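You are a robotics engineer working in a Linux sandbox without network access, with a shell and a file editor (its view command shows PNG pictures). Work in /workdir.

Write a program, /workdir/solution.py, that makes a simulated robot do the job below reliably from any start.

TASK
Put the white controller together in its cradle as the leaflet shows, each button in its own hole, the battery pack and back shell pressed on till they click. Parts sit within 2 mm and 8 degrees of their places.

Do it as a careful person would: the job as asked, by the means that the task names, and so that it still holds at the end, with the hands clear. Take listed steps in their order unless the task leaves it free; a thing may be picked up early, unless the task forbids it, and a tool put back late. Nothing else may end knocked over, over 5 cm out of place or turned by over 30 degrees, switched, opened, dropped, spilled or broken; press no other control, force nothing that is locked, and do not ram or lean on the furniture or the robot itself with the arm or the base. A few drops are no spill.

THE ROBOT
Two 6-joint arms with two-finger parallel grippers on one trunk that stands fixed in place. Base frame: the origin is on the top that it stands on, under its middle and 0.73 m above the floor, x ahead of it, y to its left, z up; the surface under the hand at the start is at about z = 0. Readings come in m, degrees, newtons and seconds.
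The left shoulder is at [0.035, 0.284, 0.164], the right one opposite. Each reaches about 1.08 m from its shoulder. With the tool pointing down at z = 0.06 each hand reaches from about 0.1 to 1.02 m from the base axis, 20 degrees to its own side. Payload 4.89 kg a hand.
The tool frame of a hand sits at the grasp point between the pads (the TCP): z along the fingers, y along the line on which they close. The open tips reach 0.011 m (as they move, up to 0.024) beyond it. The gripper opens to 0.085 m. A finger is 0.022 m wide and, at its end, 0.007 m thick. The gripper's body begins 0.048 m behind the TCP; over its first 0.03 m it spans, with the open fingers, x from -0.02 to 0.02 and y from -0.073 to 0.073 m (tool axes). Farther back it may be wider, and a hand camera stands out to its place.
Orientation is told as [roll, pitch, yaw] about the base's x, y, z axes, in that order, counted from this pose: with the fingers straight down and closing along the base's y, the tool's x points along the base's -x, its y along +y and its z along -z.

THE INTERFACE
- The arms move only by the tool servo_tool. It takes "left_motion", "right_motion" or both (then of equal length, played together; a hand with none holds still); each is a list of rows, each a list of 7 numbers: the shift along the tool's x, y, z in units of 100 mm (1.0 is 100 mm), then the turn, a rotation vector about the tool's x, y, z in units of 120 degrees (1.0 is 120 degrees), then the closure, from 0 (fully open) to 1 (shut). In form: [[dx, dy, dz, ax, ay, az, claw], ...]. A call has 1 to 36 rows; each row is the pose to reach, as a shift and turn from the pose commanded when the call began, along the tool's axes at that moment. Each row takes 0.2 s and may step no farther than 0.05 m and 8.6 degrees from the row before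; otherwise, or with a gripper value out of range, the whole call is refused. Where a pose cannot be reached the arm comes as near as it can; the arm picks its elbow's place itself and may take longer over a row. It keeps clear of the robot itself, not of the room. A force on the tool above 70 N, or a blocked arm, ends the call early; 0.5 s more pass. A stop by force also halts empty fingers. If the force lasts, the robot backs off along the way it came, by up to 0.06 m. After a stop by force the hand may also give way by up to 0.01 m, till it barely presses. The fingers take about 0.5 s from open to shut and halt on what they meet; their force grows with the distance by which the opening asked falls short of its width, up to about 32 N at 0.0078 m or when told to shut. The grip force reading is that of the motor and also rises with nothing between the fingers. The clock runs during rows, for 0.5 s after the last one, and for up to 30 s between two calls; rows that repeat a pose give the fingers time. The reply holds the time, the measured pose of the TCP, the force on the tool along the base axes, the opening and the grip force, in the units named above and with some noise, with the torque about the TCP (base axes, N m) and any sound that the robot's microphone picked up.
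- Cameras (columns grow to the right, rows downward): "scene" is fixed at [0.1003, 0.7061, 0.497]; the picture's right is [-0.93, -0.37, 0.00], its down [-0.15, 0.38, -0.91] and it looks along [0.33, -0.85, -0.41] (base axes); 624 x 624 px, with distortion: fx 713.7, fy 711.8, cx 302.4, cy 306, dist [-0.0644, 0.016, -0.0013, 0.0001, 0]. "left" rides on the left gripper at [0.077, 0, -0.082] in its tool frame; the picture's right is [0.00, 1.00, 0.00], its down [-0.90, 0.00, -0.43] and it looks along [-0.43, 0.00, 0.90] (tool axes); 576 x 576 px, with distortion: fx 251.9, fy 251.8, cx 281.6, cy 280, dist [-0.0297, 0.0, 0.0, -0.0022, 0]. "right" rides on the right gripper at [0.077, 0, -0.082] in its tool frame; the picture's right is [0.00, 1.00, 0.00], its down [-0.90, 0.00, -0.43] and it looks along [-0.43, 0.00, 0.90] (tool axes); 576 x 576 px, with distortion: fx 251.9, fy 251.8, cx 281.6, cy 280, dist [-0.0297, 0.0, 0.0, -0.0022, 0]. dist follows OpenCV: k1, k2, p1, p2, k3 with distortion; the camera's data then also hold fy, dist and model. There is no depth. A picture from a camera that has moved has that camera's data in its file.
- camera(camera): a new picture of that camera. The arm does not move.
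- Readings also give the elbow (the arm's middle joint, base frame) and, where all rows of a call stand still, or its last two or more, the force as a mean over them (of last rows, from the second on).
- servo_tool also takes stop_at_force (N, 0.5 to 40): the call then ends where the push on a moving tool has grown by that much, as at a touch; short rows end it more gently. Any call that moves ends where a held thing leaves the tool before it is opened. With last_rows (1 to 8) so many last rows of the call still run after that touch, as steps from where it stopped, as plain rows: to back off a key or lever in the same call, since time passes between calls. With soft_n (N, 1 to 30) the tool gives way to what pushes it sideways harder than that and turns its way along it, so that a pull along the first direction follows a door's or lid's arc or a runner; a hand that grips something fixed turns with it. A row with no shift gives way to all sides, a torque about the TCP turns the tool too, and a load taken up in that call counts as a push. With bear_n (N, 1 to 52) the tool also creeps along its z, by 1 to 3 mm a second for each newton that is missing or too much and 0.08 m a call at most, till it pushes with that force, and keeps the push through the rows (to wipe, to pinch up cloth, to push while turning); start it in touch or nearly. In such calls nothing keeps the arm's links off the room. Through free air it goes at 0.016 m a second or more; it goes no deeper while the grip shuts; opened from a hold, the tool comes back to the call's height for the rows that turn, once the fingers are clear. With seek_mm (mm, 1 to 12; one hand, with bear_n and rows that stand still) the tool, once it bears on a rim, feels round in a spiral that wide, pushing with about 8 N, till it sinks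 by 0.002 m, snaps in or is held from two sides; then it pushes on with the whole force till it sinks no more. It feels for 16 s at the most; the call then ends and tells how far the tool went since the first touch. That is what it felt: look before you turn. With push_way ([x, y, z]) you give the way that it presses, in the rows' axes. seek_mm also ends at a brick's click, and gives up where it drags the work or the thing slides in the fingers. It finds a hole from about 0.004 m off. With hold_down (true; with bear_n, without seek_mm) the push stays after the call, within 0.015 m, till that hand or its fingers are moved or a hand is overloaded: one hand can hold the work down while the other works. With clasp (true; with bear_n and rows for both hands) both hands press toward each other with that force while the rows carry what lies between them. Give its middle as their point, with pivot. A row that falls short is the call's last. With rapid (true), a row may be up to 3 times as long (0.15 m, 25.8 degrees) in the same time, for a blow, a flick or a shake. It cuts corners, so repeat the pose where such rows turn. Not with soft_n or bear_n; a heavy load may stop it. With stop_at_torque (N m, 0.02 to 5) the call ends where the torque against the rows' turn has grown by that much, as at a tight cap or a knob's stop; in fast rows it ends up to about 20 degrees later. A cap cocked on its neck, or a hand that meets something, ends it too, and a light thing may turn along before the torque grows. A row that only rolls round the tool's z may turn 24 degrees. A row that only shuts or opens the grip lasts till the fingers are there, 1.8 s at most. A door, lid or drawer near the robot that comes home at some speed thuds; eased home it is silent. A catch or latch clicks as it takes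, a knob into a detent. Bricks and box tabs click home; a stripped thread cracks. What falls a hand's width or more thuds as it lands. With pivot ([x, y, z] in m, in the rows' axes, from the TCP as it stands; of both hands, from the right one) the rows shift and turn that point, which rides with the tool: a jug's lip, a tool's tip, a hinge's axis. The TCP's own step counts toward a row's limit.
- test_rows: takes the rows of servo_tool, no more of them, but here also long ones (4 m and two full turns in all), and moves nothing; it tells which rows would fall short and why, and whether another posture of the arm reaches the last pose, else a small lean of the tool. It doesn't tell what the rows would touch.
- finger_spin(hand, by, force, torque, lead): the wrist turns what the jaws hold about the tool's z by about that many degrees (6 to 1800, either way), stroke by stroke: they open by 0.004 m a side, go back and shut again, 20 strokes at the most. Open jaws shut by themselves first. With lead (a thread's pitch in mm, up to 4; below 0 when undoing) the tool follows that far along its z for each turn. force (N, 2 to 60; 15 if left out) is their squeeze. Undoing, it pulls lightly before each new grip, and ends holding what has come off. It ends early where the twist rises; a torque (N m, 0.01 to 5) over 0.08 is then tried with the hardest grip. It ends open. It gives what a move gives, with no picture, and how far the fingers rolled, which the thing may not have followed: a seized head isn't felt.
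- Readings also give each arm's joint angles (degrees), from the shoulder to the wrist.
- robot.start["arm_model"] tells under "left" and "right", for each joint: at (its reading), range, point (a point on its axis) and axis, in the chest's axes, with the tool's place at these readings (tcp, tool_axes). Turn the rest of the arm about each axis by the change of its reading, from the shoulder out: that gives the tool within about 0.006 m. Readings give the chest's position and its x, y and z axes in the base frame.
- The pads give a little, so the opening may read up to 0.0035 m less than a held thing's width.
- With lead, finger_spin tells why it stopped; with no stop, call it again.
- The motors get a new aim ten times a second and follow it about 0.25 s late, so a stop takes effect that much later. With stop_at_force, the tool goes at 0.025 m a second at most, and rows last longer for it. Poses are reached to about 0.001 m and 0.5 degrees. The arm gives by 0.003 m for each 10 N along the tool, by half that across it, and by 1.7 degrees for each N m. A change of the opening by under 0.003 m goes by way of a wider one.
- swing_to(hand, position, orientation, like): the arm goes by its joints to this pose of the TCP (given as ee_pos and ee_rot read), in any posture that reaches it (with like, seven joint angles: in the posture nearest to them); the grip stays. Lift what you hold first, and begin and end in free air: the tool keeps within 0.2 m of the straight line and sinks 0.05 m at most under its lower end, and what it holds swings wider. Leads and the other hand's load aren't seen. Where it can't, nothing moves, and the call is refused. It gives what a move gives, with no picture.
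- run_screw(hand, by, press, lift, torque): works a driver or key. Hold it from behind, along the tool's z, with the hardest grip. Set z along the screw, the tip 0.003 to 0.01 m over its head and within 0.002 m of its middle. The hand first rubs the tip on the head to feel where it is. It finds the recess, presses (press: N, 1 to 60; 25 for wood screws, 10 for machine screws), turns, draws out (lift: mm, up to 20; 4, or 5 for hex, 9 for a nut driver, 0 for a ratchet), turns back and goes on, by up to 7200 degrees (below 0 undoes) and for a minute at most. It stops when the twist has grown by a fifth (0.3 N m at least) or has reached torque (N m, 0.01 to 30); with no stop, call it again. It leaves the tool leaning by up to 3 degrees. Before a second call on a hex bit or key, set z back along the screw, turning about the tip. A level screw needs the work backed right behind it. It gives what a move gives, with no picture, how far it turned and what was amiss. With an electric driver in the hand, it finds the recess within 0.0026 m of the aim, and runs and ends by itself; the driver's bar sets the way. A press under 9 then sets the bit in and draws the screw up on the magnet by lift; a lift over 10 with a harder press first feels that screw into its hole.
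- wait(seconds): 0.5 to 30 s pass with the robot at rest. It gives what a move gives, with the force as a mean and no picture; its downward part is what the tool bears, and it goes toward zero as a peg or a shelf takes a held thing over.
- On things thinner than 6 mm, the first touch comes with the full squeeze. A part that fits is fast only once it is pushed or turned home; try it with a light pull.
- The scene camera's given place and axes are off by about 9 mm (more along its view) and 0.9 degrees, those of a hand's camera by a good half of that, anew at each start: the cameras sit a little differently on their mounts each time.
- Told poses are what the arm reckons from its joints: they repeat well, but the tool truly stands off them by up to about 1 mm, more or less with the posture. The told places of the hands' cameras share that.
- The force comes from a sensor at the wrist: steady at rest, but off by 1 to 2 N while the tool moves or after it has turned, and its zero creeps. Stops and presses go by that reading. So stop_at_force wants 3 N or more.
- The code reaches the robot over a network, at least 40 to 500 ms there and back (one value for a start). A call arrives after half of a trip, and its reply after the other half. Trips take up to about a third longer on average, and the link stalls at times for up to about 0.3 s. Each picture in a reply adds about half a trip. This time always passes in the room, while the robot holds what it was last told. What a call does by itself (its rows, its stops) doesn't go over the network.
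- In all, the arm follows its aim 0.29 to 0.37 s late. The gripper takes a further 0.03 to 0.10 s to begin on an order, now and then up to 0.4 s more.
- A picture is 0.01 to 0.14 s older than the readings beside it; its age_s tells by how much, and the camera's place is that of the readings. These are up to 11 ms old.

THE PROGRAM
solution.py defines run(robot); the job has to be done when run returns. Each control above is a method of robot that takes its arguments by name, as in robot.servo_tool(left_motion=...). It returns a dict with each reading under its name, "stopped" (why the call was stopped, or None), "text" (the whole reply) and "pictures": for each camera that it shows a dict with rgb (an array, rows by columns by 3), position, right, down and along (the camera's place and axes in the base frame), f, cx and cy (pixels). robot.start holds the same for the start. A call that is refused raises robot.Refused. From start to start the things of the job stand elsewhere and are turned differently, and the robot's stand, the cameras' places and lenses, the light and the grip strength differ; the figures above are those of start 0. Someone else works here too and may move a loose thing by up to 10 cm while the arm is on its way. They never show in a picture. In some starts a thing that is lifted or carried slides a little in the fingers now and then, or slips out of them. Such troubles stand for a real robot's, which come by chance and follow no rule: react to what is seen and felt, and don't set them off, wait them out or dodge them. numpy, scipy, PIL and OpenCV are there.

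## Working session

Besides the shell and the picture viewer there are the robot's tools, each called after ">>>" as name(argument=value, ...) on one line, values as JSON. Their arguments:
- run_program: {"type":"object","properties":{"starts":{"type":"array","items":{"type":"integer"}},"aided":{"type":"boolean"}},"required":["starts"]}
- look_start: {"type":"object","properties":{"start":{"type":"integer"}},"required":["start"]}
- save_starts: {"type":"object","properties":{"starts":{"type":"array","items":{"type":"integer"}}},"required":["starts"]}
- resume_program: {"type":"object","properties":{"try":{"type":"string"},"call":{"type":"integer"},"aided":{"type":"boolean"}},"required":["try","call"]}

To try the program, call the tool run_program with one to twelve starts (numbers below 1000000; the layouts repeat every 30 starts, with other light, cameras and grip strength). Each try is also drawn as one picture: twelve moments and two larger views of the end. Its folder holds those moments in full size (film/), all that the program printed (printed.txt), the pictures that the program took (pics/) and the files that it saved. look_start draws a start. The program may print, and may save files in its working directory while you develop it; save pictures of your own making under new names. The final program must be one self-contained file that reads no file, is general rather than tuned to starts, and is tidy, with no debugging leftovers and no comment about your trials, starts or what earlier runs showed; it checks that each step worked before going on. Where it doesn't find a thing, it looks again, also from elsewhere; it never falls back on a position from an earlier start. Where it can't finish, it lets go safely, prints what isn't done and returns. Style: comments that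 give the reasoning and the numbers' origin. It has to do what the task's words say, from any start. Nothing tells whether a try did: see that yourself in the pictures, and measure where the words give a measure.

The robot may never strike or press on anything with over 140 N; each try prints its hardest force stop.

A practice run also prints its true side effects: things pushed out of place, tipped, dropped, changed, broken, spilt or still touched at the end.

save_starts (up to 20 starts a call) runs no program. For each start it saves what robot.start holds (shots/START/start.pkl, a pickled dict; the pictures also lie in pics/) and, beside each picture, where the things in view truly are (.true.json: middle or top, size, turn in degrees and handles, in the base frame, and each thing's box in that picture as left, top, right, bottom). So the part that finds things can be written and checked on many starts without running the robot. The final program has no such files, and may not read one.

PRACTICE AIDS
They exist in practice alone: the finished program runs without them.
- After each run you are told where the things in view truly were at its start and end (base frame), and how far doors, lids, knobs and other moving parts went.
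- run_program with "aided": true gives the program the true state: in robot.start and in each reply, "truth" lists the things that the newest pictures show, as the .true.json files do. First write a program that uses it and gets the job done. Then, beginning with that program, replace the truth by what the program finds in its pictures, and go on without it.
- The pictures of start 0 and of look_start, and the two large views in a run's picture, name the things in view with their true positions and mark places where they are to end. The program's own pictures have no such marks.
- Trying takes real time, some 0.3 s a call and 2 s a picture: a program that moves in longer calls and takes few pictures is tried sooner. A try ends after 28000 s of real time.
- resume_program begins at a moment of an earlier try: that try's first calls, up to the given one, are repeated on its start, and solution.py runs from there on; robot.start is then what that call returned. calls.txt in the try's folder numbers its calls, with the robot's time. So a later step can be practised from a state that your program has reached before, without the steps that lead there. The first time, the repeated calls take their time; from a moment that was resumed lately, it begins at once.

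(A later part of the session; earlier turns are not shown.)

```bash
cd /workdir && cat src/m3_move.py
```

```text
# ------------------------------------------------------------------------ motion

def sight_poses():
    """Tool poses that have the origin in the clear part of the picture, and the way to the camera."""
    poses, outward = [], []
    # `off` is the sight line's angle from the tool's z: 25.5 is the picture's middle.
    for yaw, lean, off in product(range(0, 360, 15), (-45, -30, -15, 0, 12, 24, 36), (-2, 10, 22, 32)):
        T = turn("z", yaw) @ turn("y", -lean) @ TOOL_DOWN
        poses.append(T @ shift(*-CAMERA_MOUNT[:3, 3]))
        outward.append(-(T @ turn("y", -off))[:3, 2])
    return np.array(poses), np.array(outward)


SIGHT_POSES, SIGHT_LINES = sight_poses()


class Rig:
    """Moves the two arms and takes their pictures."""

    def __init__(self, robot):
        self.robot = robot
        self.space = Space()
        self.arms = left, right = Arm("left", robot.start), Arm("right", robot.start)
        left.other, right.other = right, left
        self.clicks = 0  # catches heard to snap shut, less those heard to pop open

    @staticmethod
    def rows(arm, origin, poses):
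        """The servo's rows for poses. Past half a turn, rotation vectors count on instead of flipping."""
        claw = float(np.clip(1 - arm.opening / OPEN, 0, 1))
        rows, last = [], np.zeros(3)
        for T in poses:
            step = difference(inv(origin) @ T, np.eye(4))
            last = min(step[3:], step[3:] - 360 * unit(step[3:]), key=lambda v: norm(v - last))
            rows.append([*(step[:3] / 100).tolist(), *(last / 120).tolist(), claw])
        return {arm.side + "_motion": rows}

    def run(self, arm, poses, opening=None, **options):
        """Plays poses as rows; gives the last reply, which is the one that stopped, if any did."""
        if opening is not None:
            arm.opening = opening
        origin, poses = arm.pose, np.array(poses)
        while len(poses):
            count = np.argmax(np.r_[angle_between(poses[:36], origin) > 170, True])
            try:
                reply = self.robot.servo_tool(**self.rows(arm, origin, poses[:count]), **options)
            except self.robot.Refused as refusal:
                raise Setback(f"a move was refused: {refusal}") from refusal
            heard = "".join(text for text in reply["text"].splitlines() if text.startswith("heard"))
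            self.clicks += ("snap" in heard or "click" in heard) - ("pop" in heard)
            for each in self.arms:
                each.read(reply)
            trace_reply(arm, reply)
            if arm.load is not None and arm.opening == 0 and arm.gap < 3:
                raise Setback(f"the {arm.load.kind.name} has left the fingers")
            origin, poses = poses[count - 1], poses[count:]
            if reply["stopped"] or norm(arm.pose[:3, 3] - origin[:3, 3]) > 10:
                break
        return reply

    def confirmed(self, arm, poses):
        """Where the model finds little room, the robot itself is asked whether it would get through."""
        poses = np.array(poses)
        if min(self.space.slack(arm, poses).min(), arm.gap_to_other(poses, arm.other.pose).min()) > 28:
            return True
        some = poses[np.unique(np.linspace(0, len(poses) - 1, 36).round().astype(int))]
        return "fall short" not in self.robot.test_rows(**self.rows(arm, arm.pose, some))["text"]

    def fingers(self, arm, opening):
        return self.run(arm, [arm.pose], opening)

    def slide(self, arm, goal, step=20.0, opening=None, **options):
        """A short straight move. The repeated row lets the arm, 0.35 s late, come to rest."""
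        return self.run(arm, [*line(arm.pose, goal, step), goal], opening, **options)

    def lower(self, arm, goal, slow=3.0, force=5.0):
        """Down to a pose under a force stop, gently for the last mm; gives how far above it the hand ended."""
        near = shift(z=np.clip(arm.pose[2, 3] - goal[2, 3] - 1, 0, slow)) @ goal
        self.run(arm, [*line(arm.pose, near, 5.0), *line(near, goal, 1.2), goal], stop_at_force=force)
        trace('lower', difference(arm.pose, goal), arm.force)
        return arm.pose[2, 3] - goal[2, 3]

    def trim(self, arm, goal):
        """The servo rounds its aim to a mm; asking again gets the nearest place that it can reach."""
        for _ in range(3):
            if abs(arm.pose[:2, 3] - goal[:2, 3]).max() > 0.55:
                self.run(arm, [goal, goal])

    def above(self, arm, pose, opening=None):
        """The pose, raised until the hand and its load are in free air."""
        return shift(z=max(0.0, 1.5 - self.space.aloft(pose[None], self.bulk(arm, opening))[0])) @ pose

    def rise(self, arm):
        """Straight up into free air, slowly at first."""
        top = self.above(arm, arm.pose)
        height = top[2, 3] - arm.pose[2, 3]
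        if height > 2:
            clear = shift(z=min(9.0, height - 1)) @ arm.pose
            self.run(arm, [*line(arm.pose, clear, 3.0), *line(clear, top, 12.0)])

    def bulk(self, arm, opening=None):
        """Points on the hand and on what it holds, in the tool frame."""
        hands = [arm.hand] if opening is None else [arm.hand, gripper(round(opening))]
        points = [p for hand in hands for p in (hand.body_points, hand.fingers.corners, hand.finger_points[::6])]
        if arm.load is not None:
            # It may swivel between the pads on the way.
            points += [placed(twist([0, 0, 0, 0, swivel, 0], (0, 0, tip_reach(arm.gap))) @ arm.load.in_hand, arm.load.kind.skin)
                       for swivel in (-6, 6)]
        return np.vstack(points)

    def go(self, arm, goal, opening=None, then=()):
        """Goes to a pose, with the other arm left where it is; False if there is no way."""
        ways = self.space.ways(arm, goal, self.bulk(arm, opening), arm.other.pose)
        for way in islice(ways, 3):
            poses = [*paced(way, 45.0 if arm.load is None else 35.0), goal]
            if self.confirmed(arm, [*poses, *then]):
                reply = self.run(arm, poses, opening)
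                miss = difference(goal, arm.pose)
                if reply["stopped"] or norm(miss[:3]) > 6 or norm(miss[3:]) > 3:
                    raise Setback(f"the {arm.side} arm ended {norm(miss[:3]):.0f} mm short: {reply['stopped']}")
                return True
        return False

    def make_room(self, arm, poses):
        """Takes the other arm away if it is near any of these poses."""
        poses, rests = np.array(poses), arm.other.rests()
        now = arm.gap_to_other(poses, arm.other.pose).min()
        gaps = [min(arm.gap_to_other(poses, rest).min(), 30) for rest in rests]
        for k in np.argsort(np.negative(gaps), kind="stable") if now < 15 else ():
            if gaps[k] > now + 1 and self.go(arm.other, rests[k]):
                break

    def travel(self, arm, goal, opening=None, then=()):
        """Through free air to a pose; the other arm makes room, also for the poses that will follow."""
        self.make_room(arm, [goal, *then])
        return any((rest is None or self.go(arm.other, rest)) and self.go(arm, goal, opening, then)
                   for rest in [None, *arm.other.rests()])

    def viewpoints(self, arm, targets, distance, slant, taken=(), screens=(), beside=False):
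        """Yields (cost, arm, pose) that show some points, the best first and each unlike those before.

        The sight line should be `slant` from the vertical, well apart from those already taken and not
        cut by screens. With `beside`, there must be room for the other arm where it is.
        """
        fit = abs(arccos(SIGHT_LINES[:, 2]) - slant) / 12 + arm.foreign(targets[0])
        for outward in taken:
            fit = fit + np.maximum(0, 55 - arccos(SIGHT_LINES @ outward)) / 7
        poses, costs = [], []
        for factor in (1.0, 1.2, 1.45, 1.75, 2.1):
            T = SIGHT_POSES.copy()
            T[:, :3, 3] += targets.mean(0) + SIGHT_LINES * distance * factor
            poses.append(T)
            costs.append(fit + 5 * np.log(factor) + 0.5 * np.nan_to_num(arm.effort(T), nan=99.0))
        poses, costs = np.concatenate(poses), np.concatenate(costs)
        points, waiting, given = self.bulk(arm, OPEN), [], []
        for batch in np.array_split(np.argsort(costs), 60)[:40]:
            bound = costs[batch[-1]]  # no later pose is cheaper
            batch = batch[self.space.aloft(poses[batch], points, 10.0) > 1]
            batch = batch[self.space.usable(arm, poses[batch], [arm.other.pose] if beside else None)]
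            if len(batch):
                eyes = point_of(poses[batch], CAMERA_MOUNT[:3, 3])
                for target in targets:
                    hidden = [solid.hides(point_of(inv(T), target), placed(inv(T), eyes), grow) for solid, T, grow in screens]
                    costs[batch] += 9 / len(targets) * np.any(hidden, 0)
                costs[batch] += np.maximum(0, 35 - self.space.slack(arm, poses[batch])) / 15
            waiting = sorted([*waiting, *batch], key=lambda k: costs[k])
            while waiting and costs[waiting[0]] <= bound:
                k = waiting.pop(0)
                if all(angle_between(poses[k], T) + norm(poses[k, :3, 3] - T[:3, 3]) / 2 > 40 for T in given):
                    given.append(poses[k])
                    yield costs[k], arm, poses[k]

    def aim(self, arms, targets, distance, slant, eyes=(), screens=(), beside=False):
        """Brings the better placed arm's camera to bear, from another side than the given eyes; gives that arm or None."""
        targets = np.atleast_2d(targets).astype(float)
        taken = [unit(eye - targets.mean(0)) for eye in eyes]
        options = [self.viewpoints(arm, targets, distance, slant, taken, screens, beside) for arm in arms]
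        for tried, (_, arm, T) in enumerate(islice(merge(*options, key=lambda option: option[0]), 8)):
            if not beside:
                there = self.travel(arm, T, OPEN)
            elif not (there := self.go(arm, T, OPEN)) and tried >= 3:  # the other arm steps aside and comes back
                stood = arm.other.pose
                there = self.travel(arm, T, OPEN)
                there &= self.travel(arm.other, stood) and norm(difference(arm.pose, T)) < 10
            if there:
                return arm
        return None
```

```bash
cd /workdir && cat src/m4_view.py src/m5_kinds.py
```

```text
# ---------------------------------------------------------------------- pictures

class View:
    """A hand camera's picture, and where the camera and both hands stood."""

    def __init__(self, arm, picture):
        self.arm = arm
        self.told = arm.told
        self.hands = [(each, each.told, each.hand) for each in (arm, arm.other)]
        self.rgb = np.asarray(picture["rgb"], np.float32)
        self.size = np.array(self.rgb.shape[1::-1])
        self.focal = np.array([picture["f"], picture.get("fy", picture["f"])])
        self.centre = np.array([picture["cx"], picture["cy"]])
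        self.dist = np.array(picture.get("dist", np.zeros(5)), float)
        self.likenesses = {}
        self.backdrop = None
        self.reckon()

    def reckon(self):
        """Puts the camera where the arm's readings and the calibration say that it was."""
        self.pose = inv(self.arm.frame) @ self.told @ self.arm.mount

    def renewed(self):
        """The view, worked out anew after a calibration."""
        self.reckon()
        self.likenesses.clear()
        for name in ("tones", "behind_hands"):
            vars(self).pop(name, None)
        return self

    @property
    def eye(self):
        return self.pose[:3, 3]

    def project(self, points):
        c = (points - self.eye) @ self.pose[:3, :3]
        xy = c[..., :2] / np.maximum(c[..., 2:], 1.0)
        xy = xy / np.maximum(1, norm(xy, axis=-1, keepdims=True) / 20)
        x, y = np.clip(xy[..., 0], -1.5, 1.5), np.clip(xy[..., 1], -1.5, 1.5)  # the lens model ends with the picture
        k1, k2, p1, p2, k3 = self.dist
        r2 = x * x + y * y
        skew = np.stack([2 * p1 * x * y + p2 * (r2 + 2 * x * x), p1 * (r2 + 2 * y * y) + 2 * p2 * x * y], -1)
        return (xy * (1 + r2 * (k1 + r2 * (k2 + r2 * k3)))[..., None] + skew) * self.focal + self.centre

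    def rays(self, pixels):
        K = np.array([[self.focal[0], 0, self.centre[0]], [0, self.focal[1], self.centre[1]], [0, 0, 1]])
        xy = cv2.undistortPoints(np.asarray(pixels, float).reshape(-1, 1, 2), K, self.dist)[:, 0]
        return unit(np.c_[xy, np.ones(len(xy))] @ self.pose[:3, :3].T)

    def hand_screens(self, grow=1.5):
        return [(hand.in_sight, inv(arm.frame) @ told, grow) for arm, told, hand in self.hands]

    def shows(self, points, screens=()):
        """Which points are in the picture and behind neither a hand nor a screen (solid, pose, grown by)."""
        pixels = self.project(points)
        seen = ((pixels > 4) & (pixels < self.size - 5)).all(1)
        for solid, T, grow in [*self.hand_screens(), *screens]:
            back = inv(T)
            eye, local = point_of(back, self.eye), placed(back, points)
            miss = norm(np.cross(unit(local - eye), solid.middle - eye), axis=1)
            near = seen & (miss < solid.radius + 2 * max(grow, 0))
            if near.any():
                seen[near] = ~solid.hides(eye, local[near], grow)
        return seen

    def cover(self, solid, T):
        """The pixels that a solid takes up."""
        mask = np.zeros(self.rgb.shape[:2], np.uint8)
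        for piece in solid.pieces:
            corners = placed(T, piece)
            if self.depth(corners).max() > 5:
                outline = cv2.convexHull(np.rint(self.project(corners) * 16).astype(np.int32))
                cv2.fillConvexPoly(mask, outline, 1, shift=4)
        return mask

    def depth(self, points):
        return (points - self.eye) @ self.pose[:3, 2]

    @cached_property
    def behind_hands(self):
        return grown(sum(self.cover(solid, T) for solid, T, _ in self.hand_screens()), 4)

    @cached_property
    def tones(self):
        """Hue, saturation and level, from logarithms, so that shade changes the level alone."""
        light = np.log(cv2.GaussianBlur(self.rgb, (0, 0), 0.8) / self.arm.white + 0.03).astype(np.float32)
        red, blue = light[..., 0] - light[..., 1], light[..., 2] - light[..., 1]
        return np.degrees(np.arctan2(blue, red)), np.hypot(red, blue), light.max(2)

    def likeness(self, colour):
        """From 0 to 1, how well each pixel lies within a colour's ranges."""
        if colour not in self.likenesses:
            hue, saturation, level = self.tones
            hues, saturations, levels = colour
            hue = (hue - np.mean(hues) + 180) % 360 - 180 + np.mean(hues)
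            inside = [np.minimum(value - low, high - value) / soft for value, (low, high), soft
                      in ((hue, hues, 10), (saturation, saturations, 0.12), (level, levels, 0.4))]
            self.likenesses[colour] = (255 * np.clip(np.min(inside, 0) + 0.5, 0, 1)).astype(np.uint8)
        return self.likenesses[colour] / np.float32(255)

    def slopes(self, points, normals):
        """Pixels along each normal for a mm that its point moves, in x, y and z."""
        moved = self.project(points[:, None] + 0.01 * np.eye(3)) - self.project(points)[:, None]
        return (moved * normals[:, None]).sum(-1) / 0.01

    def normals(self, points, along, towards):
        """Pixels of edge points, and the edges' normals in the picture, on the side given."""
        pixels = self.project(points)
        normals = unit((self.project(points + 0.05 * along) - pixels)[:, ::-1] * (1, -1))
        side = ((self.project(points + 0.05 * towards) - pixels) * normals).sum(1, keepdims=True)
        return pixels, np.where(side < 0, -normals, normals)


def grown(mask, pixels):
    return cv2.dilate(mask.astype(np.uint8), np.ones((2 * pixels + 1,) * 2, np.uint8)) > 0


def sample(image, pixels):
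    pixels = np.asarray(pixels, np.float32)
    return cv2.remap(image, pixels[..., 0], pixels[..., 1], cv2.INTER_LINEAR, borderMode=cv2.BORDER_REPLICATE)


def steps_across(image, pixels, normals, reach):
    """The picture's change over 1.5 pixels at each half pixel along the normals, and those offsets."""
    offsets = np.arange(-reach - 1.25, reach + 1.3, 0.5)
    profile = sample(image, pixels[:, None] + normals[:, None] * offsets[:, None])
    return profile[:, 3:] - profile[:, :-3], offsets[3:] - 0.75


def best_step(strength, offsets, reach, suits=1.0):
    """Where each row's strongest peak lies, near and suitable ones preferred, and how strong it is."""
    a, b, c = strength[:, :-2], strength[:, 1:-1], strength[:, 2:]
    peaks = np.where((b > a) & (b >= c), (strength * suits)[:, 1:-1], 0)
    k = (peaks * np.exp(-(offsets[1:-1] / reach) ** 2)).argmax(1)
    a, b, c, peak = (v[np.arange(len(k)), k] for v in (a, b, c, peaks))
    return offsets[k + 1] + np.clip(0.25 * (a - c) / np.minimum(a - 2 * b + c, -1e-6), -0.5, 0.5), peak


def pixel_moves(slopes, levers):
    """Pixels along each edge point's normal for a mm of shift and a degree of turn."""
    return np.c_[slopes, np.radians(np.cross(levers, slopes))]


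def solve_edges(moves, offsets, weights, scale, stiffness, pull):
    """The shift and turn that lay edge points on the edges found, with stray ones discounted.

    A spring of the given stiffness draws the answer towards `pull`. Also gives the
    information matrix of the edges alone.
    """
    step = np.zeros(6)
    for loose in (2.5, 1.5, 1.0):
        w = weights / (1 + ((offsets - moves @ step) / (scale * loose)) ** 2) ** 2
        information = moves.T @ (moves * w[:, None])
        step = np.linalg.solve(information + stiffness, moves.T @ (w * offsets) + stiffness @ pull)
    return step, information


# ---------------------------------------------------- the front shell as a gauge

def shell_edges():
    """Points on the shell's crisp edges, the edges' directions, and the side on which each is white."""
    rows = []

    def straight(a, b, z, white):
        n = max(2, round(norm(b - a) / 2.5))
        for share in (np.arange(n) + 0.8) / (n + 0.6):
            rows.append(((*(a + share * (b - a)), z), (*unit(b - a), 0), (*white, 0)))

    def circle(at, radius, z):
        for angle in np.arange(0, 2 * np.pi, 2.0 / radius):
            out = np.array([np.cos(angle), np.sin(angle)])
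            rows.append(((*(at + radius * out), z), (-out[1], out[0], 0), (*out, 0)))

    for a, b in wall_runs():
        inner = inward(a, b)
        straight(a, b, RIM, inner)
        straight(a, b, 30.0, inner)
        straight(a + WALL * inner, b + WALL * inner, RIM, -inner)
    for hole in BUTTON_HOLES.values():
        circle(hole, 5.1, 35.9)
    for hole in STICK_HOLES:
        circle(hole, 9.4, 34.3)
    quarter = np.array([12 - 4.4j, 12 + 4.4j, 4.4 + 4.4j])
    cross = np.concatenate([quarter * 1j ** k for k in range(4)])
    cross = np.c_[cross.real, cross.imag] + CROSS_HOLE
    for a, b in zip(cross, np.roll(cross, -1, 0)):
        straight(a, b, 35.1, -inward(a, b))
    return np.array(rows).transpose(1, 0, 2)


SHELL_EDGES = shell_edges()


def slide_onto(view, at, along, white, slack):
    """Moves the camera by the shift, of up to so many mm, that suits the edges best."""
    slope = np.dstack(np.gradient(cv2.GaussianBlur(view.rgb.mean(2), (0, 0), 1.3))[::-1])
    _, normals = view.normals(at, along, white)
    shifts = np.array(list(product(np.arange(-slack, slack + 1, 2.0), repeat=3)))
    rises = (sample(slope, view.project(at[:, None] - shifts)) * normals[:, None]).sum(-1)
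    view.pose = shift(*shifts[np.tanh(rises / 6).sum(0).argmax()]) @ view.pose


def gauge(view, slack, screens=()):
    """Corrects the camera's pose so that the shell's edges fit; gives the share that do, and their information.

    `slack` is how many mm, and tenths of a degree, the pose may be off beforehand.
    """
    start, share, information = view.pose, 0.0, np.zeros((6, 6))
    at, _, white = SHELL_EDGES
    facing = ((view.eye - at) * white).sum(1) < -10  # a wall's lower edge shows from outside only
    at, along, white = SHELL_EDGES[:, view.shows(at, [(SHELL_WALLS, np.eye(4), -0.3), *screens])
                                   & (facing | (at[:, 2] > 31))]
    if len(at) < 60:
        return share, information
    if slack > 2:
        slide_onto(view, at[::4], along[::4], white[::4], slack)
    stiffness = 0.5 * np.diag(np.repeat([slack, slack / 10], 3) ** -2.0)
    for reach in (6, 5, 4, 3, 3, 2.5, 2.5, 2.5) if slack > 2 else (3, 2.5, 2.5):
        pixels, normals = view.normals(at, along, white)
        change, offsets = steps_across(view.rgb, pixels, normals, reach)
        offset, strength = best_step(change.mean(-1), offsets, reach)
        step, information = solve_edges(pixel_moves(-view.slopes(at, normals), at - view.eye), offset, strength > 5,
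                                        reach / 2, stiffness, difference(start, view.pose))
        view.pose = twist(step, view.eye) @ view.pose
        share = ((abs(offset) < 1) & (strength > 5)).mean()
    return share, information


def from_above(view, image, low, high, cell, z):
    """The picture laid on the plane at this height: rows along x, columns along y."""
    x, y = np.meshgrid(*(np.arange(low[k], high[k], cell) for k in (0, 1)), indexing="ij")
    return sample(image, view.project(np.stack([x, y, 0 * x + z], -1)))


def spot_shell(view):
    """The front shell's pose in the arm's own frame, and the share of its edges that were seen there."""
    cell, low, half = 3.0, np.array([0, -450]), 38
    white = from_above(view, view.rgb.min(2), low, (650, 450), cell, 42.0)
    matches = []
    for yaw in range(0, 360, 6):
        pattern = np.zeros((2 * half + 1, 2 * half + 1), np.float32)
        outline, holes = ((np.array(xy) @ turn("z", yaw)[:2, :2].T / cell + half)[:, ::-1].round().astype(np.int32)
                          for xy in (OUTLINE, STICK_HOLES + [CROSS_HOLE]))
        cv2.fillPoly(pattern, [outline], 1.0)
        for hole in holes:
            cv2.circle(pattern, hole.tolist(), 3, -1.0, -1)  # these tell it from the back shell
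        _, score, _, corner = cv2.minMaxLoc(cv2.matchTemplate(white, pattern, cv2.TM_CCOEFF_NORMED))
        matches.append((score, yaw, *(low + (np.array(corner[::-1]) + half) * cell)))
    camera, best = view.pose, (0.0, None)
    for _, yaw, x, y in sorted(matches)[-8:]:
        view.pose = inv(shift(x, y) @ turn("z", yaw)) @ camera
        share, _ = gauge(view, 8.0)
        if share > best[0]:
            best = share, flattened(view.arm.frame @ camera @ inv(view.pose), RIM)
    view.pose = camera
    return best


def calibrate(arm, sightings):
    """Finds the camera's mount and the shell's place from (gauged view, information)."""
    wander = np.diag(np.repeat([0.2, 0.05], 3) ** 2)  # of the true tool about the told one, from pose to pose
    roots = [np.linalg.cholesky(inv(wander + 0.2 * inv(information + 1e-6 * np.eye(6)))).T
             for _, information in sightings]
    frame = arm.frame

    def model(p):
        return CAMERA_MOUNT @ twist(p[:6]), frame @ shift(*p[6:9]) @ turn("z", p[9])

    def misfit(p):
        mount, shell = model(p)
        misses = [root @ difference(inv(shell) @ view.told @ mount, view.pose)
                  for root, (view, _) in zip(roots, sightings)]
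        return np.concatenate([*misses, p[:3] / 5.0, p[3:6] / 0.6, [shell[2, 3] / 1.5]])

    fit = least_squares(misfit, np.zeros(10), loss="soft_l1", f_scale=2.0)
    arm.mount, arm.frame = model(fit.x)


def white_of(views):
    """The colour of the shell's well lit inside, in views that were gauged on it."""
    whites = []
    for view in views:
        pixels = view.rgb[(view.cover(SHELL_FLOOR, np.eye(4)) > 0) & ~view.behind_hands]
        if len(pixels) > 500:
            low, high = np.percentile(pixels[:, 1], (55, 85))
            whites.append(pixels[(pixels[:, 1] >= low) & (pixels[:, 1] <= high)].mean(0))
    return np.mean(whites or [views[0].arm.white], 0)


# ------------------------------------------------------------------------- parts

def colour(hues=(-190, 190), saturations=(0.25, 9), levels=(-9, 9)):
    return hues, saturations, levels


# The limits lie midway between the materials' measured tones.
WOOD, FELT, NEUTRAL = colour((-75, -35), (0.17, 0.62)), colour((-166, -135), (0.25, 0.58)), colour(saturations=(-1, 0.2))
PINK, PURPLE, BLUE, TEAL = colour((-25, 35)), colour((35, 82)), colour((92, 166)), colour((168, 196))
ORANGE, YELLOW, BRASS = colour((-71, -25), (0.6, 9)), colour((-100, -71), (0.5, 9)), colour((-122, -66), (0.58, 9))
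GREEN = colour((-160, -130), (0.55, 9))
BLACK, GREY, STEEL, WHITE = (colour(saturations=(-1, most), levels=levels) for most, levels in
                             ((0.19, (-9, -0.7)), (0.17, (-1.5, 0.05)), (0.22, (-0.9, 9)), (0.14, (-0.6, 9))))


def levelled(up):
    """The least turn that makes a direction point up."""
    axis = np.cross(up, (0, 0, 1)) if abs(up[2]) < 1 - 1e-9 else np.array([1.0, 0, 0])
    return twist(np.r_[0, 0, 0, unit(axis) * arccos(up[2])])


def spread(*axes):
    """All combinations of values along some axes, each given as (span to either side, count) or as 0."""
    return np.array(list(product(*(np.linspace(-axis[0], *axis) if axis else [0.0] for axis in axes))))


def pinch(axis, middle, size):
    """Two opposite faces that the pads can take, as the box between them; a round piece's faces are lines."""
    R = {"x": turn("z", 90), "y": np.eye(4), "z": turn("x", 90)}[axis]
    return shift(*middle) @ R, abs(np.array(size) @ R[:3, :3])


class Grip:
    """One pinch, taken from one direction: tool poses in the part's frame, deeper or more aside, and their costs."""

    def __init__(self, width, tools, costs):
        self.width, self.tools, self.costs = width, tools, costs


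def within_pad(points, width):
    """How far points of the tool frame lie inside the pads' outline, whose corners are rounded by 4 mm."""
    out = np.stack([abs(points[..., 0]) - 7, points[..., 2] - tip_reach(width) + 4], -1)
    return 4 - norm(np.maximum(out, 0), axis=-1) - np.minimum(out.max(-1), 0)


@dataclass(eq=False)
class Kind:
    """A sort of part."""

    name: str
    solid: Solid
    colours: dict  # each with the share of the part's picture that it takes up
    pinches: list
    seats: list
    entry: float  # how far above its seat it meets its guides
    drop: float  # from how far above its seat the guides take it home
    turns: int = 1  # in how many turns about its z it is the same
    axis: int = None  # the axis about which it is round
    rests: tuple = ()  # (tilt, side) of each way in which it lies on a flat top, besides upright
    sides: tuple = ()  # to which sides it may lean on an edge, by any angle
    twins: tuple = ()  # rotation vectors after which it looks much the same
    presses: tuple = ()  # points on its top on which it is pressed till it clicks

    def all_round(self, tilt, side, step=15):
        span = 360 if tilt % 180 else 360 // self.turns
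        return np.array([turn("z", yaw) @ turn("y", tilt) @ turn("z", side) for yaw in range(0, span, step)])

    @cached_property
    def resting(self):
        return [self.all_round(*rest) for rest in [(0, 0), *self.rests]]

    @cached_property
    def leaning(self):
        return [self.all_round(tilt, side) for tilt in (25, 55, 110, 150) for side in self.sides]

    @cached_property
    def alike(self):
        return np.array([turn("z", 360 * k / self.turns) for k in range(self.turns)])

    @cached_property
    def skin(self):
        return self.solid.skin(np.clip(self.solid.radius / 12, 1.5, 4.0))

    def middle(self, T):
        return point_of(T, self.solid.middle)

    def apart(self, A, B):
        """The distance and the angle between two poses, as far as its shape tells them apart."""
        if self.axis is None:
            angle = angle_between(A @ self.alike, B).min()
        else:
            angle = arccos((A @ self.alike)[:, :3, self.axis] @ B[:3, self.axis]).min()
        return norm(self.middle(A) - self.middle(B)), angle

    @cached_property
    def grips(self):
        grips = []
        for (frame, (wide, width, high)), swing, half in product(self.pinches, range(0, 360, 15), (0, 180)):
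            offsets = spread((16, 9), 0, (6, 13))
            tools = frame @ turn("y", swing) @ turn("z", half) @ shift(z=-tip_reach(width))
            tools = np.array([tools @ shift(*offset) for offset in offsets])
            faces = placed(inv(tools) @ frame, spread((wide / 2, 9), 0, (high / 2, 9)))
            hold = within_pad(faces, width).max(1)
            skin = placed(inv(tools), self.skin)
            fouled = ((abs(skin[..., 1]) > width / 2 + 0.6) & (within_pad(skin, width) > -0.7)).any(1)
            costs = 0.8 * np.maximum(0, 5.5 - hold) ** 1.3 + 0.05 * hold + 0.1 * abs(offsets[:, 0])
            good = [k for k in np.argsort(costs) if hold[k] > 1.9 and not fouled[k]]
            if good:
                grips.append(Grip(width, tools[good], costs[good]))
        return grips


OVER = ((180, 0, 0), (0, 180, 0), (0, 0, 180))
BUTTONS = [Kind(name + " button", BUTTON, {tone: 0.8},
                [pinch("y", (0, 0, 13.6), (0, 12.4, 8)), pinch("y", (0, 0, 5.4), (0, 9.7, 8)),
                 pinch("z", (0, 0, 8.8), (4, 4, 17.6))],
                [shift(*hole, 26.5)], entry=9.5, drop=4, turns=24, axis=2,
                rests=((90, 0), (81, 0), (180, 0)), sides=(0,), twins=OVER[:1])
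           for (name, hole), tone in zip(BUTTON_HOLES.items(), (TEAL, PINK, ORANGE, PURPLE))]
THUMB_STICK = Kind("thumb stick", STICK, {BLACK: 0.9},
                   [pinch("y", (0, 0, 23.8), (0, 11, 8.6)), pinch("y", (0, 0, 2.6), (0, 17, 2.8)),
                    pinch("z", (0, 0, 14.05), (7, 7, 28.1))],
                   [shift(*hole, 16.3) for hole in STICK_HOLES], entry=18, drop=4, turns=24, axis=2,
                   rests=((77, 0), (129, 0), (180, 0)), sides=(0,))
CROSS_PAD = Kind("cross pad", CROSS, {GREY: 0.9},
                 [(turn("z", yaw) @ frame, size) for frame, size in [pinch("y", (0, 0, 13.8), (0, 12, 8.3))]
                  for yaw in (0, 22.5, 45, 67.5)]
                 + [pinch("y", (0, 0, 4.7), (8, 23.4, 7.3)), pinch("z", (0, 0, 9), (7, 7, 18))],
                 [shift(*CROSS_HOLE, 26.7)], entry=8.5, drop=3, turns=4,
                 rests=((66, 0), (64, 45), (180, 0)), sides=(0, 45), twins=[(0, 0, a) for a in range(15, 90, 15)])
SHOULDER_KEY = Kind("shoulder key", KEY, {BLUE: 0.8},
                    [pinch("x", (3.25, 0, 6.9), (8.9, 29, 11.5)), pinch("z", (3.2, 0, 6.35), (7, 27, 12.7)),
                     pinch("y", (0, 0, 6.7), (2.4, 35, 12)), pinch("y", (4.5, 0, 6.9), (6.5, 29, 11.5))],
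                    [shift(41.3, y, FLOOR) for y in (48, -48)], entry=14, drop=3,
                    rests=((90, 0), (90, 180), (180, 0)), sides=range(0, 360, 60), twins=OVER)
RUMBLE_MOTOR = Kind("rumble motor", MOTOR, {BRASS: 0.3, STEEL: 0.45},
                    [pinch("y", (0, 0, 9), (18, 18, 0)), pinch("x", (0, 0, 9), (27, 10, 10))],
                    [shift(-47, y, FLOOR) for y in (56, -56)], entry=8, drop=4.5, turns=2, axis=0,
                    rests=((90, 0),), sides=(0,))
CIRCUIT_BOARD = Kind("circuit board", CIRCUIT, {GREEN: 0.6},
                     [pinch("x", (19, 0, 6.3), (13, 14, 9.4))],  # taken the other way it would droop
                     [shift(6, 0, 45.5)], entry=7, drop=2, twins=OVER[2:])
BATTERY_PACK = Kind("battery pack", BATTERY, {YELLOW: 0.8},
                    [pinch(axis, (0, 0, 5), (30, 46, 10)) for axis in "xy"],
                    [shift(0, 0, 47.5)], entry=3.5, drop=1, turns=2,
                    rests=((90, 0), (180, 0)), sides=range(0, 180, 45), twins=OVER[:1],
                    presses=((0, 0, 10), (0, 12, 10), (0, -12, 10)))
BACK_SHELL = Kind("back shell", BACK, {WHITE: 0.9},
                  [pinch(axis, (-1, 0, 17.8), (40, 56, 6.8)) for axis in "xy"],
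                  [shift(0, 0, RIM)], entry=5.5, drop=2,
                  presses=((-5, 0, 23.7), (-7, 58, 14.4), (-7, -58, 14.4), (34, 0, 14.4)))
# Steps 2 to 7 of the leaflet; step 1, the front shell in the cradle, is done.
STEPS = [BUTTONS, [THUMB_STICK, CROSS_PAD], [SHOULDER_KEY, RUMBLE_MOTOR], [CIRCUIT_BOARD], [BATTERY_PACK], [BACK_SHELL]]
```

```bash
cd /workdir && cat src/m6_fit.py
```

```text
# ---------------------------------------------------- fitting shapes to pictures

def seen_edges(view, solid, T, screens):
    """A solid's visible edges: points, pixels, outward normals, and which are outline rather than crease."""
    at, along, n1, n2 = solid.edges
    eye = point_of(inv(T), view.eye)
    front1, front2 = (((eye - at) * n).sum(1) > 0 for n in (n1, n2))
    keep = (front1 != front2) | (front1 & ((n1 * n2).sum(1) < 0.8))
    at, along, out = at[keep], along[keep], unit(n1 + n2)[keep]
    keep = ~solid.hides(eye, at + 0.03 * out, 0.0) & view.shows(placed(T, at + 0.3 * out), screens)
    at, along, out = at[keep], along[keep], out[keep]
    across = unit(np.cross(along, at - eye))
    beside = at + 0.3 * across * np.sign((across * out).sum(1, keepdims=True))
    outline = ~solid.hides(eye, eye + 4 * (beside - eye), 0.0)
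    points = placed(T, at)
    return (points, *view.normals(points, along @ T[:3, :3].T, out @ T[:3, :3].T), outline)


def springs(shifts=7.0, tilts=22.0, yaw=22.0):
    """The stiffness that lets a fit stray from its start by about so many mm and degrees."""
    return np.diag(np.array([shifts, shifts, shifts, tilts, tilts, yaw], float) ** -2)


class Fit:
    """A pose, how well its edges match (0.3 by chance, 0.5 to 1 if right), and their information."""

    def __init__(self, pose, score=0.0, information=np.zeros((6, 6))):
        self.pose, self.score, self.information = pose, score, information

    @property
    def doubt(self):
        """How many mm the place may be off, in the direction in which it is least sure."""
        return np.sqrt(np.linalg.eigvalsh(inv(self.information[:3, :3] + 1e-4 * np.eye(3)))[-1])


class Matcher:
    """Finds one kind of part in some views."""

    # Shade and glints change brightness, so a change of colour counts for more.
    CONTRAST = np.array([[0.33, 0.33, 0.33], [1.2, -1.2, 0], [0.6, 0.6, -1.2]], np.float32)

    def __init__(self, kind, views, screens=()):
        self.kind, self.solid, self.views, self.screens = kind, kind.solid, views, screens
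        self.evidence = []  # from -1 (backdrop) to 1 (the part's colour); 0 where it may be either or is hidden
        for view in views:
            own, other = np.max([view.likeness(tone) for tone in kind.colours], 0), view.backdrop
            self.evidence.append((own - other + 0.2 * (1 - own) * (1 - other)) * ~view.behind_hands)

    def _edges(self, T, reach):
        """For the edge points of all views: how their pixels move with the pose, and the steps found across them."""
        rows = []
        for view, evidence in zip(self.views, self.evidence):
            points, pixels, normals, outline = seen_edges(view, self.solid, T, self.screens)
            if len(points):
                change, offsets = steps_across(view.rgb, pixels, normals, reach)
                inside, outside = (sample(evidence, pixels[:, None] + normals[:, None] * (offsets + side)[:, None])
                                   for side in (-2.5, 2.5))
                suits = np.where(outline[:, None], np.clip(0.3 + 0.45 * inside - 0.25 * outside, 0.05, 1), 0.5)
                strength = np.tanh(norm(change @ self.CONTRAST.T, axis=-1) / 40)
                moves = pixel_moves(view.slopes(points, normals), points - point_of(T, self.solid.middle))
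                rows.append((moves, strength, suits, outline))
        return rows and (offsets, *(np.concatenate(column) for column in zip(*rows)))

    def refine(self, T, reaches, stiffness=springs()):
        """Lays the part's edges on those in the pictures, searching so many pixels in each round."""
        start, fit = T @ shift(*self.solid.middle), Fit(T)
        for reach in reaches:
            if not (edges := self._edges(T, reach)):
                return Fit(T)
            offsets, moves, strength, suits, outline = edges
            offset, peak = best_step(strength, offsets, reach, suits)
            weights = np.tanh(peak * 8) * (0.5 + 0.5 * outline)
            now = T @ shift(*self.solid.middle)
            step, information = solve_edges(moves, offset, weights, reach / 2, stiffness, difference(start, now))
            T = twist(step, now[:3, 3]) @ T
            # Creases are often faint, so they only add what they score above chance.
            matched = weights * np.exp(-(offset / 0.9) ** 2) - 0.1 * ~outline
            fit = Fit(T, matched.sum() / (outline.sum() + 5), information)
        return fit

    def shuffle(self, T, steps):
        """The pose after that of the steps (shift and turn about its middle) which meets most edges."""
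        if not (edges := self._edges(T, 30)):
            return T
        offsets, moves, strength, suits, outline = edges
        met = cv2.blur(np.tanh(strength * suits * 4) * (0.4 + 0.6 * outline[:, None]), (5, 1))
        columns = np.clip(np.rint((steps @ moves.T - offsets[0]) * 2).astype(int), 0, len(offsets) - 1)
        return twist(steps[met[np.arange(len(met)), columns].sum(1).argmax()], point_of(T, self.solid.middle)) @ T

    def agreement(self, T):
        """From 0 to 1, how far the part's colours are there where this pose puts it."""
        points = placed(T, self.kind.skin[::3])
        pixels = [view.project(points)[view.shows(points, self.screens)].astype(int) for view in self.views]
        shares = [sum(view.likeness(tone)[p[:, 1], p[:, 0]].sum() for view, p in zip(self.views, pixels)) / share
                  for tone, share in self.kind.colours.items()]
        return min(1.0, min(shares) / (1 + sum(map(len, pixels))))

    def overlay(self, groups, near, reach):
        """For each group of orientations, poses near a place, in the order in which they cover the evidence."""
        cell, half = self.solid.radius / 16, 21
        size = half + int(1.8 * reach / cell) + 1
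        steps = np.arange(-reach, reach + 0.01, min(cell, 3.0))
        grid = np.stack(np.meshgrid(steps, steps, steps), -1).reshape(-1, 3) + near
        patches, likely = [], 0
        for view, evidence in zip(self.views, self.evidence):
            # Each picture is laid on a plane square to its sight line, so that all have one scale.
            sight = view.eye - near
            axes = levelled(unit(sight))[:2, :3]
            pixels = view.project(np.stack(np.mgrid[-size:size + 1, -size:size + 1], -1) * cell @ axes + near)
            patch = sample(evidence, pixels) * ((pixels > 0) & (pixels < view.size)).all(-1)

            def flat(points, sight=sight, axes=axes):
                return (points - near) @ axes.T / (1 - (points - near) @ sight / (sight @ sight))[..., None] / cell

            cells = np.clip(np.rint(flat(grid)).astype(int) + size - half, 0, 2 * (size - half))
            likely = likely + cv2.GaussianBlur(patch, (0, 0), 6)[tuple((cells + half).T)]
            patches.append((patch, flat, cells))
        keep = np.argsort(-likely)[:4000]

        def covered(R):
            T, score = shift(*grid[keep[0]]) @ R @ shift(*-self.solid.middle), 0
            for patch, flat, cells in patches:
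                corners = flat(placed(T, self.solid.corners)) - flat(grid[keep[0]]) + half
                pattern = np.zeros((2 * half + 1,) * 2, np.float32)
                for piece in np.split(np.rint(corners[:, ::-1] * 16).astype(np.int32), self.solid.splits):
                    cv2.fillConvexPoly(pattern, cv2.convexHull(piece), 1.0, shift=4)
                score = score + cv2.matchTemplate(patch, pattern, cv2.TM_CCORR)[tuple(cells[keep].T)]
            return Fit(shift(*grid[keep[score.argmax()]] - grid[keep[0]]) @ T, score.max())

        return [best_first(map(covered, group)) for group in groups]

    def settle(self, T, tilts):
        """Refines a rough pose: first its place, then all of it."""
        far = self.solid.radius / 3
        T = self.shuffle(T, spread((far, 9), (far, 9), (min(far, 8), 5), 0, 0, (8, 5)))
        T = self.refine(T, (5, 4), springs(tilts=min(tilts, 3.0), yaw=6.0)).pose
        return self.refine(T, (4, 3, 2.5, 2), springs(tilts=tilts))

    def twins(self, T, stiffness):
        return [self.refine(T @ twist(np.r_[0.0, 0, 0, twin], self.solid.middle), (4, 3, 2.5, 2), stiffness)
                for twin in self.kind.twins]

    def lying(self, near, reach, relief):
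        """Fits of a part that lies near a place, any way up; the most likely first."""
        kind, level = self.kind, 0.03
        groups = self.overlay(kind.resting + kind.leaning, near, reach)
        resting = best_first(self.settle(group[0].pose, level) for group in groups[:len(kind.resting)])
        leaning = best_first(group[0] for group in groups[len(kind.resting):])[:3]
        leaning = best_first(self.settle(fit.pose, 22.0) for fit in [resting[0], *leaning])
        # Turned over or round, a part looks much the same, so the best fits' twins are tried too.
        for fits, tilts in ((resting, level), (leaning, 22.0)):
            fits += self.twins(fits[0].pose, springs(tilts=tilts))
        for fit in leaning:
            fit.score -= 0.03  # what a free tilt gains from noise alone
        for fit in resting + leaning:
            if min(kind.apart(fit.pose, seat)[0] for seat in kind.seats) > kind.entry:  # the relief has no holes
                sunk, afloat = (relief.room(fit.pose[None], kind.skin, margin)[0] for margin in (-2.0, 2.0))
                fit.score -= 0.02 * np.clip(max(-sunk, afloat) - 2, 0, 12)
        # In or over a seat too little of it shows for the overlay.
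        seated = [self.refine(shift(z=kind.entry * share) @ seat, (5, 4, 3, 2.5, 2), springs(3.0, 4.0, 4.0))
                  for seat in kind.seats if norm(kind.middle(seat) - near) < reach + kind.entry for share in (0, 0.4, 0.8)]
        return best_first(resting + leaning + seated)


def best_first(fits):
    return sorted(fits, key=lambda fit: -fit.score)


def backdrop(view, leaflet):
    """From 0 to 1, how well each pixel's colour is explained by what is fixed there."""
    board = view.cover(BOARD_TILES, np.eye(4))
    fittings = sum(view.cover(solid, np.eye(4)) for solid in (HOLDERS, SHELL_FLOOR, SHELL_WALLS))
    paper = view.cover(LEAFLET, leaflet) * grown(view.cover(SHEET, leaflet), 40) + view.cover(SHEET, leaflet)
    return np.max([view.likeness(WOOD) * grown(1 - board, 4), view.likeness(FELT) * grown(board, 4),
                   view.likeness(NEUTRAL) * grown(fittings + paper, 2)], 0)


def find_leaflet(views):
    """The leaflet's pose: it stands beyond the work board and faces it; its sheet is white and the table is not."""
    def on_sheet(ys, zs):
        return np.array([(0.53 * z, y, z) for y in ys for z in zs])

    def whiteness(poses, points):
        at = placed(poses, points)
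        votes = [sample(white, view.project(at)) for view, white in zip(views, whites)]
        return np.sum(votes, 0).sum(1)

    whites = []
    for view in views:
        white = (view.likeness(WHITE) - view.likeness(WOOD) - view.likeness(FELT)) * ~view.behind_hands
        whites.append(np.pad(white[1:-1, 1:-1], 1))
    best, across, up = np.array([205.0, 0.0, 0.0]), np.arange(-200, 201, 10), np.arange(5, 100, 6)
    for span, band in (((36, 200, 8), 12), ((9, 20, 2), 4), ((3, 5, 0.6), 2)):
        grid = best + spread(*zip(span, (9, 21, 7)))
        poses = np.array([shift(x, y) @ turn("z", yaw) for x, y, yaw in grid])
        inside, outside = (np.vstack([part for d in (side * band / 3, side * band) for part in (
            on_sheet((d - 210, 210 - d), up), on_sheet(across, [d]) if d > 0 else box([d], across, [0]))])
            for side in (1, -1))
        best = grid[(whiteness(poses, inside) - whiteness(poses, outside)).argmax()]
    return shift(*best[:2]) @ turn("z", best[2]) @ shift(-2.3)  # the card's dark edge lies before the white


class Chart:
    """Several views laid together on the bench, to spot colours in."""

    CELL = 2.5

    def __init__(self, views, relief):
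        x, y = np.meshgrid(np.arange(-300, 340, self.CELL), np.arange(-540, 540, self.CELL), indexing="ij")
        self.points = np.stack([x, y, 0 * x], -1)
        self.points[..., 2] = np.minimum(relief.under(self.points), FLOOR) + 9  # about a part's middle
        self.open = relief.under(self.points, -4.0) < 55
        self.views, self.pixels, self.weights = views, [], []
        for view in views:
            pixels = view.project(self.points).astype(np.float32)
            sight = view.eye - self.points
            clear = sample(np.pad(~view.behind_hands[1:-1, 1:-1], 1).astype(np.float32), pixels)
            self.pixels.append(pixels)
            self.weights.append(np.float32(clear * (250 * sight[..., 2] / (sight ** 2).sum(-1)) ** 3))  # near and steep

    def spots(self, kind, free):
        """Yields (strength, place) where a patch of the part's size and colours stands out, the strongest first."""
        size = (np.prod(np.ptp(kind.solid.corners, axis=0)[:2])) ** 0.5 / self.CELL
        strength = 1.0
        for tone, share in kind.colours.items():
            seen = sum(w * sample(view.likeness(tone) * (1 - view.backdrop), pixels)
                       for view, pixels, w in zip(self.views, self.pixels, self.weights)) / (sum(self.weights) + 0.02)
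            patch, around = (cv2.GaussianBlur(seen, (0, 0), factor * size) for factor in (0.3, 0.9))
            strength = np.minimum(strength, (patch - 1.2 * around) / share)
        strength = strength * self.open * free
        while strength.max() > 0.06:
            cell = np.unravel_index(strength.argmax(), strength.shape)
            yield strength[cell], self.points[cell]
            strength[norm(self.points[..., :2] - self.points[cell][:2], axis=-1) < size * self.CELL] = 0

    def best_views(self, place):
        cell = tuple(np.rint((place - self.points[0, 0])[:2] / self.CELL).astype(int))
        weights = np.array([weight[cell] for weight in self.weights])
        return [self.views[k] for k in np.argsort(-weights)[:3] if weights[k] >= 0.02 * weights.max()]
```

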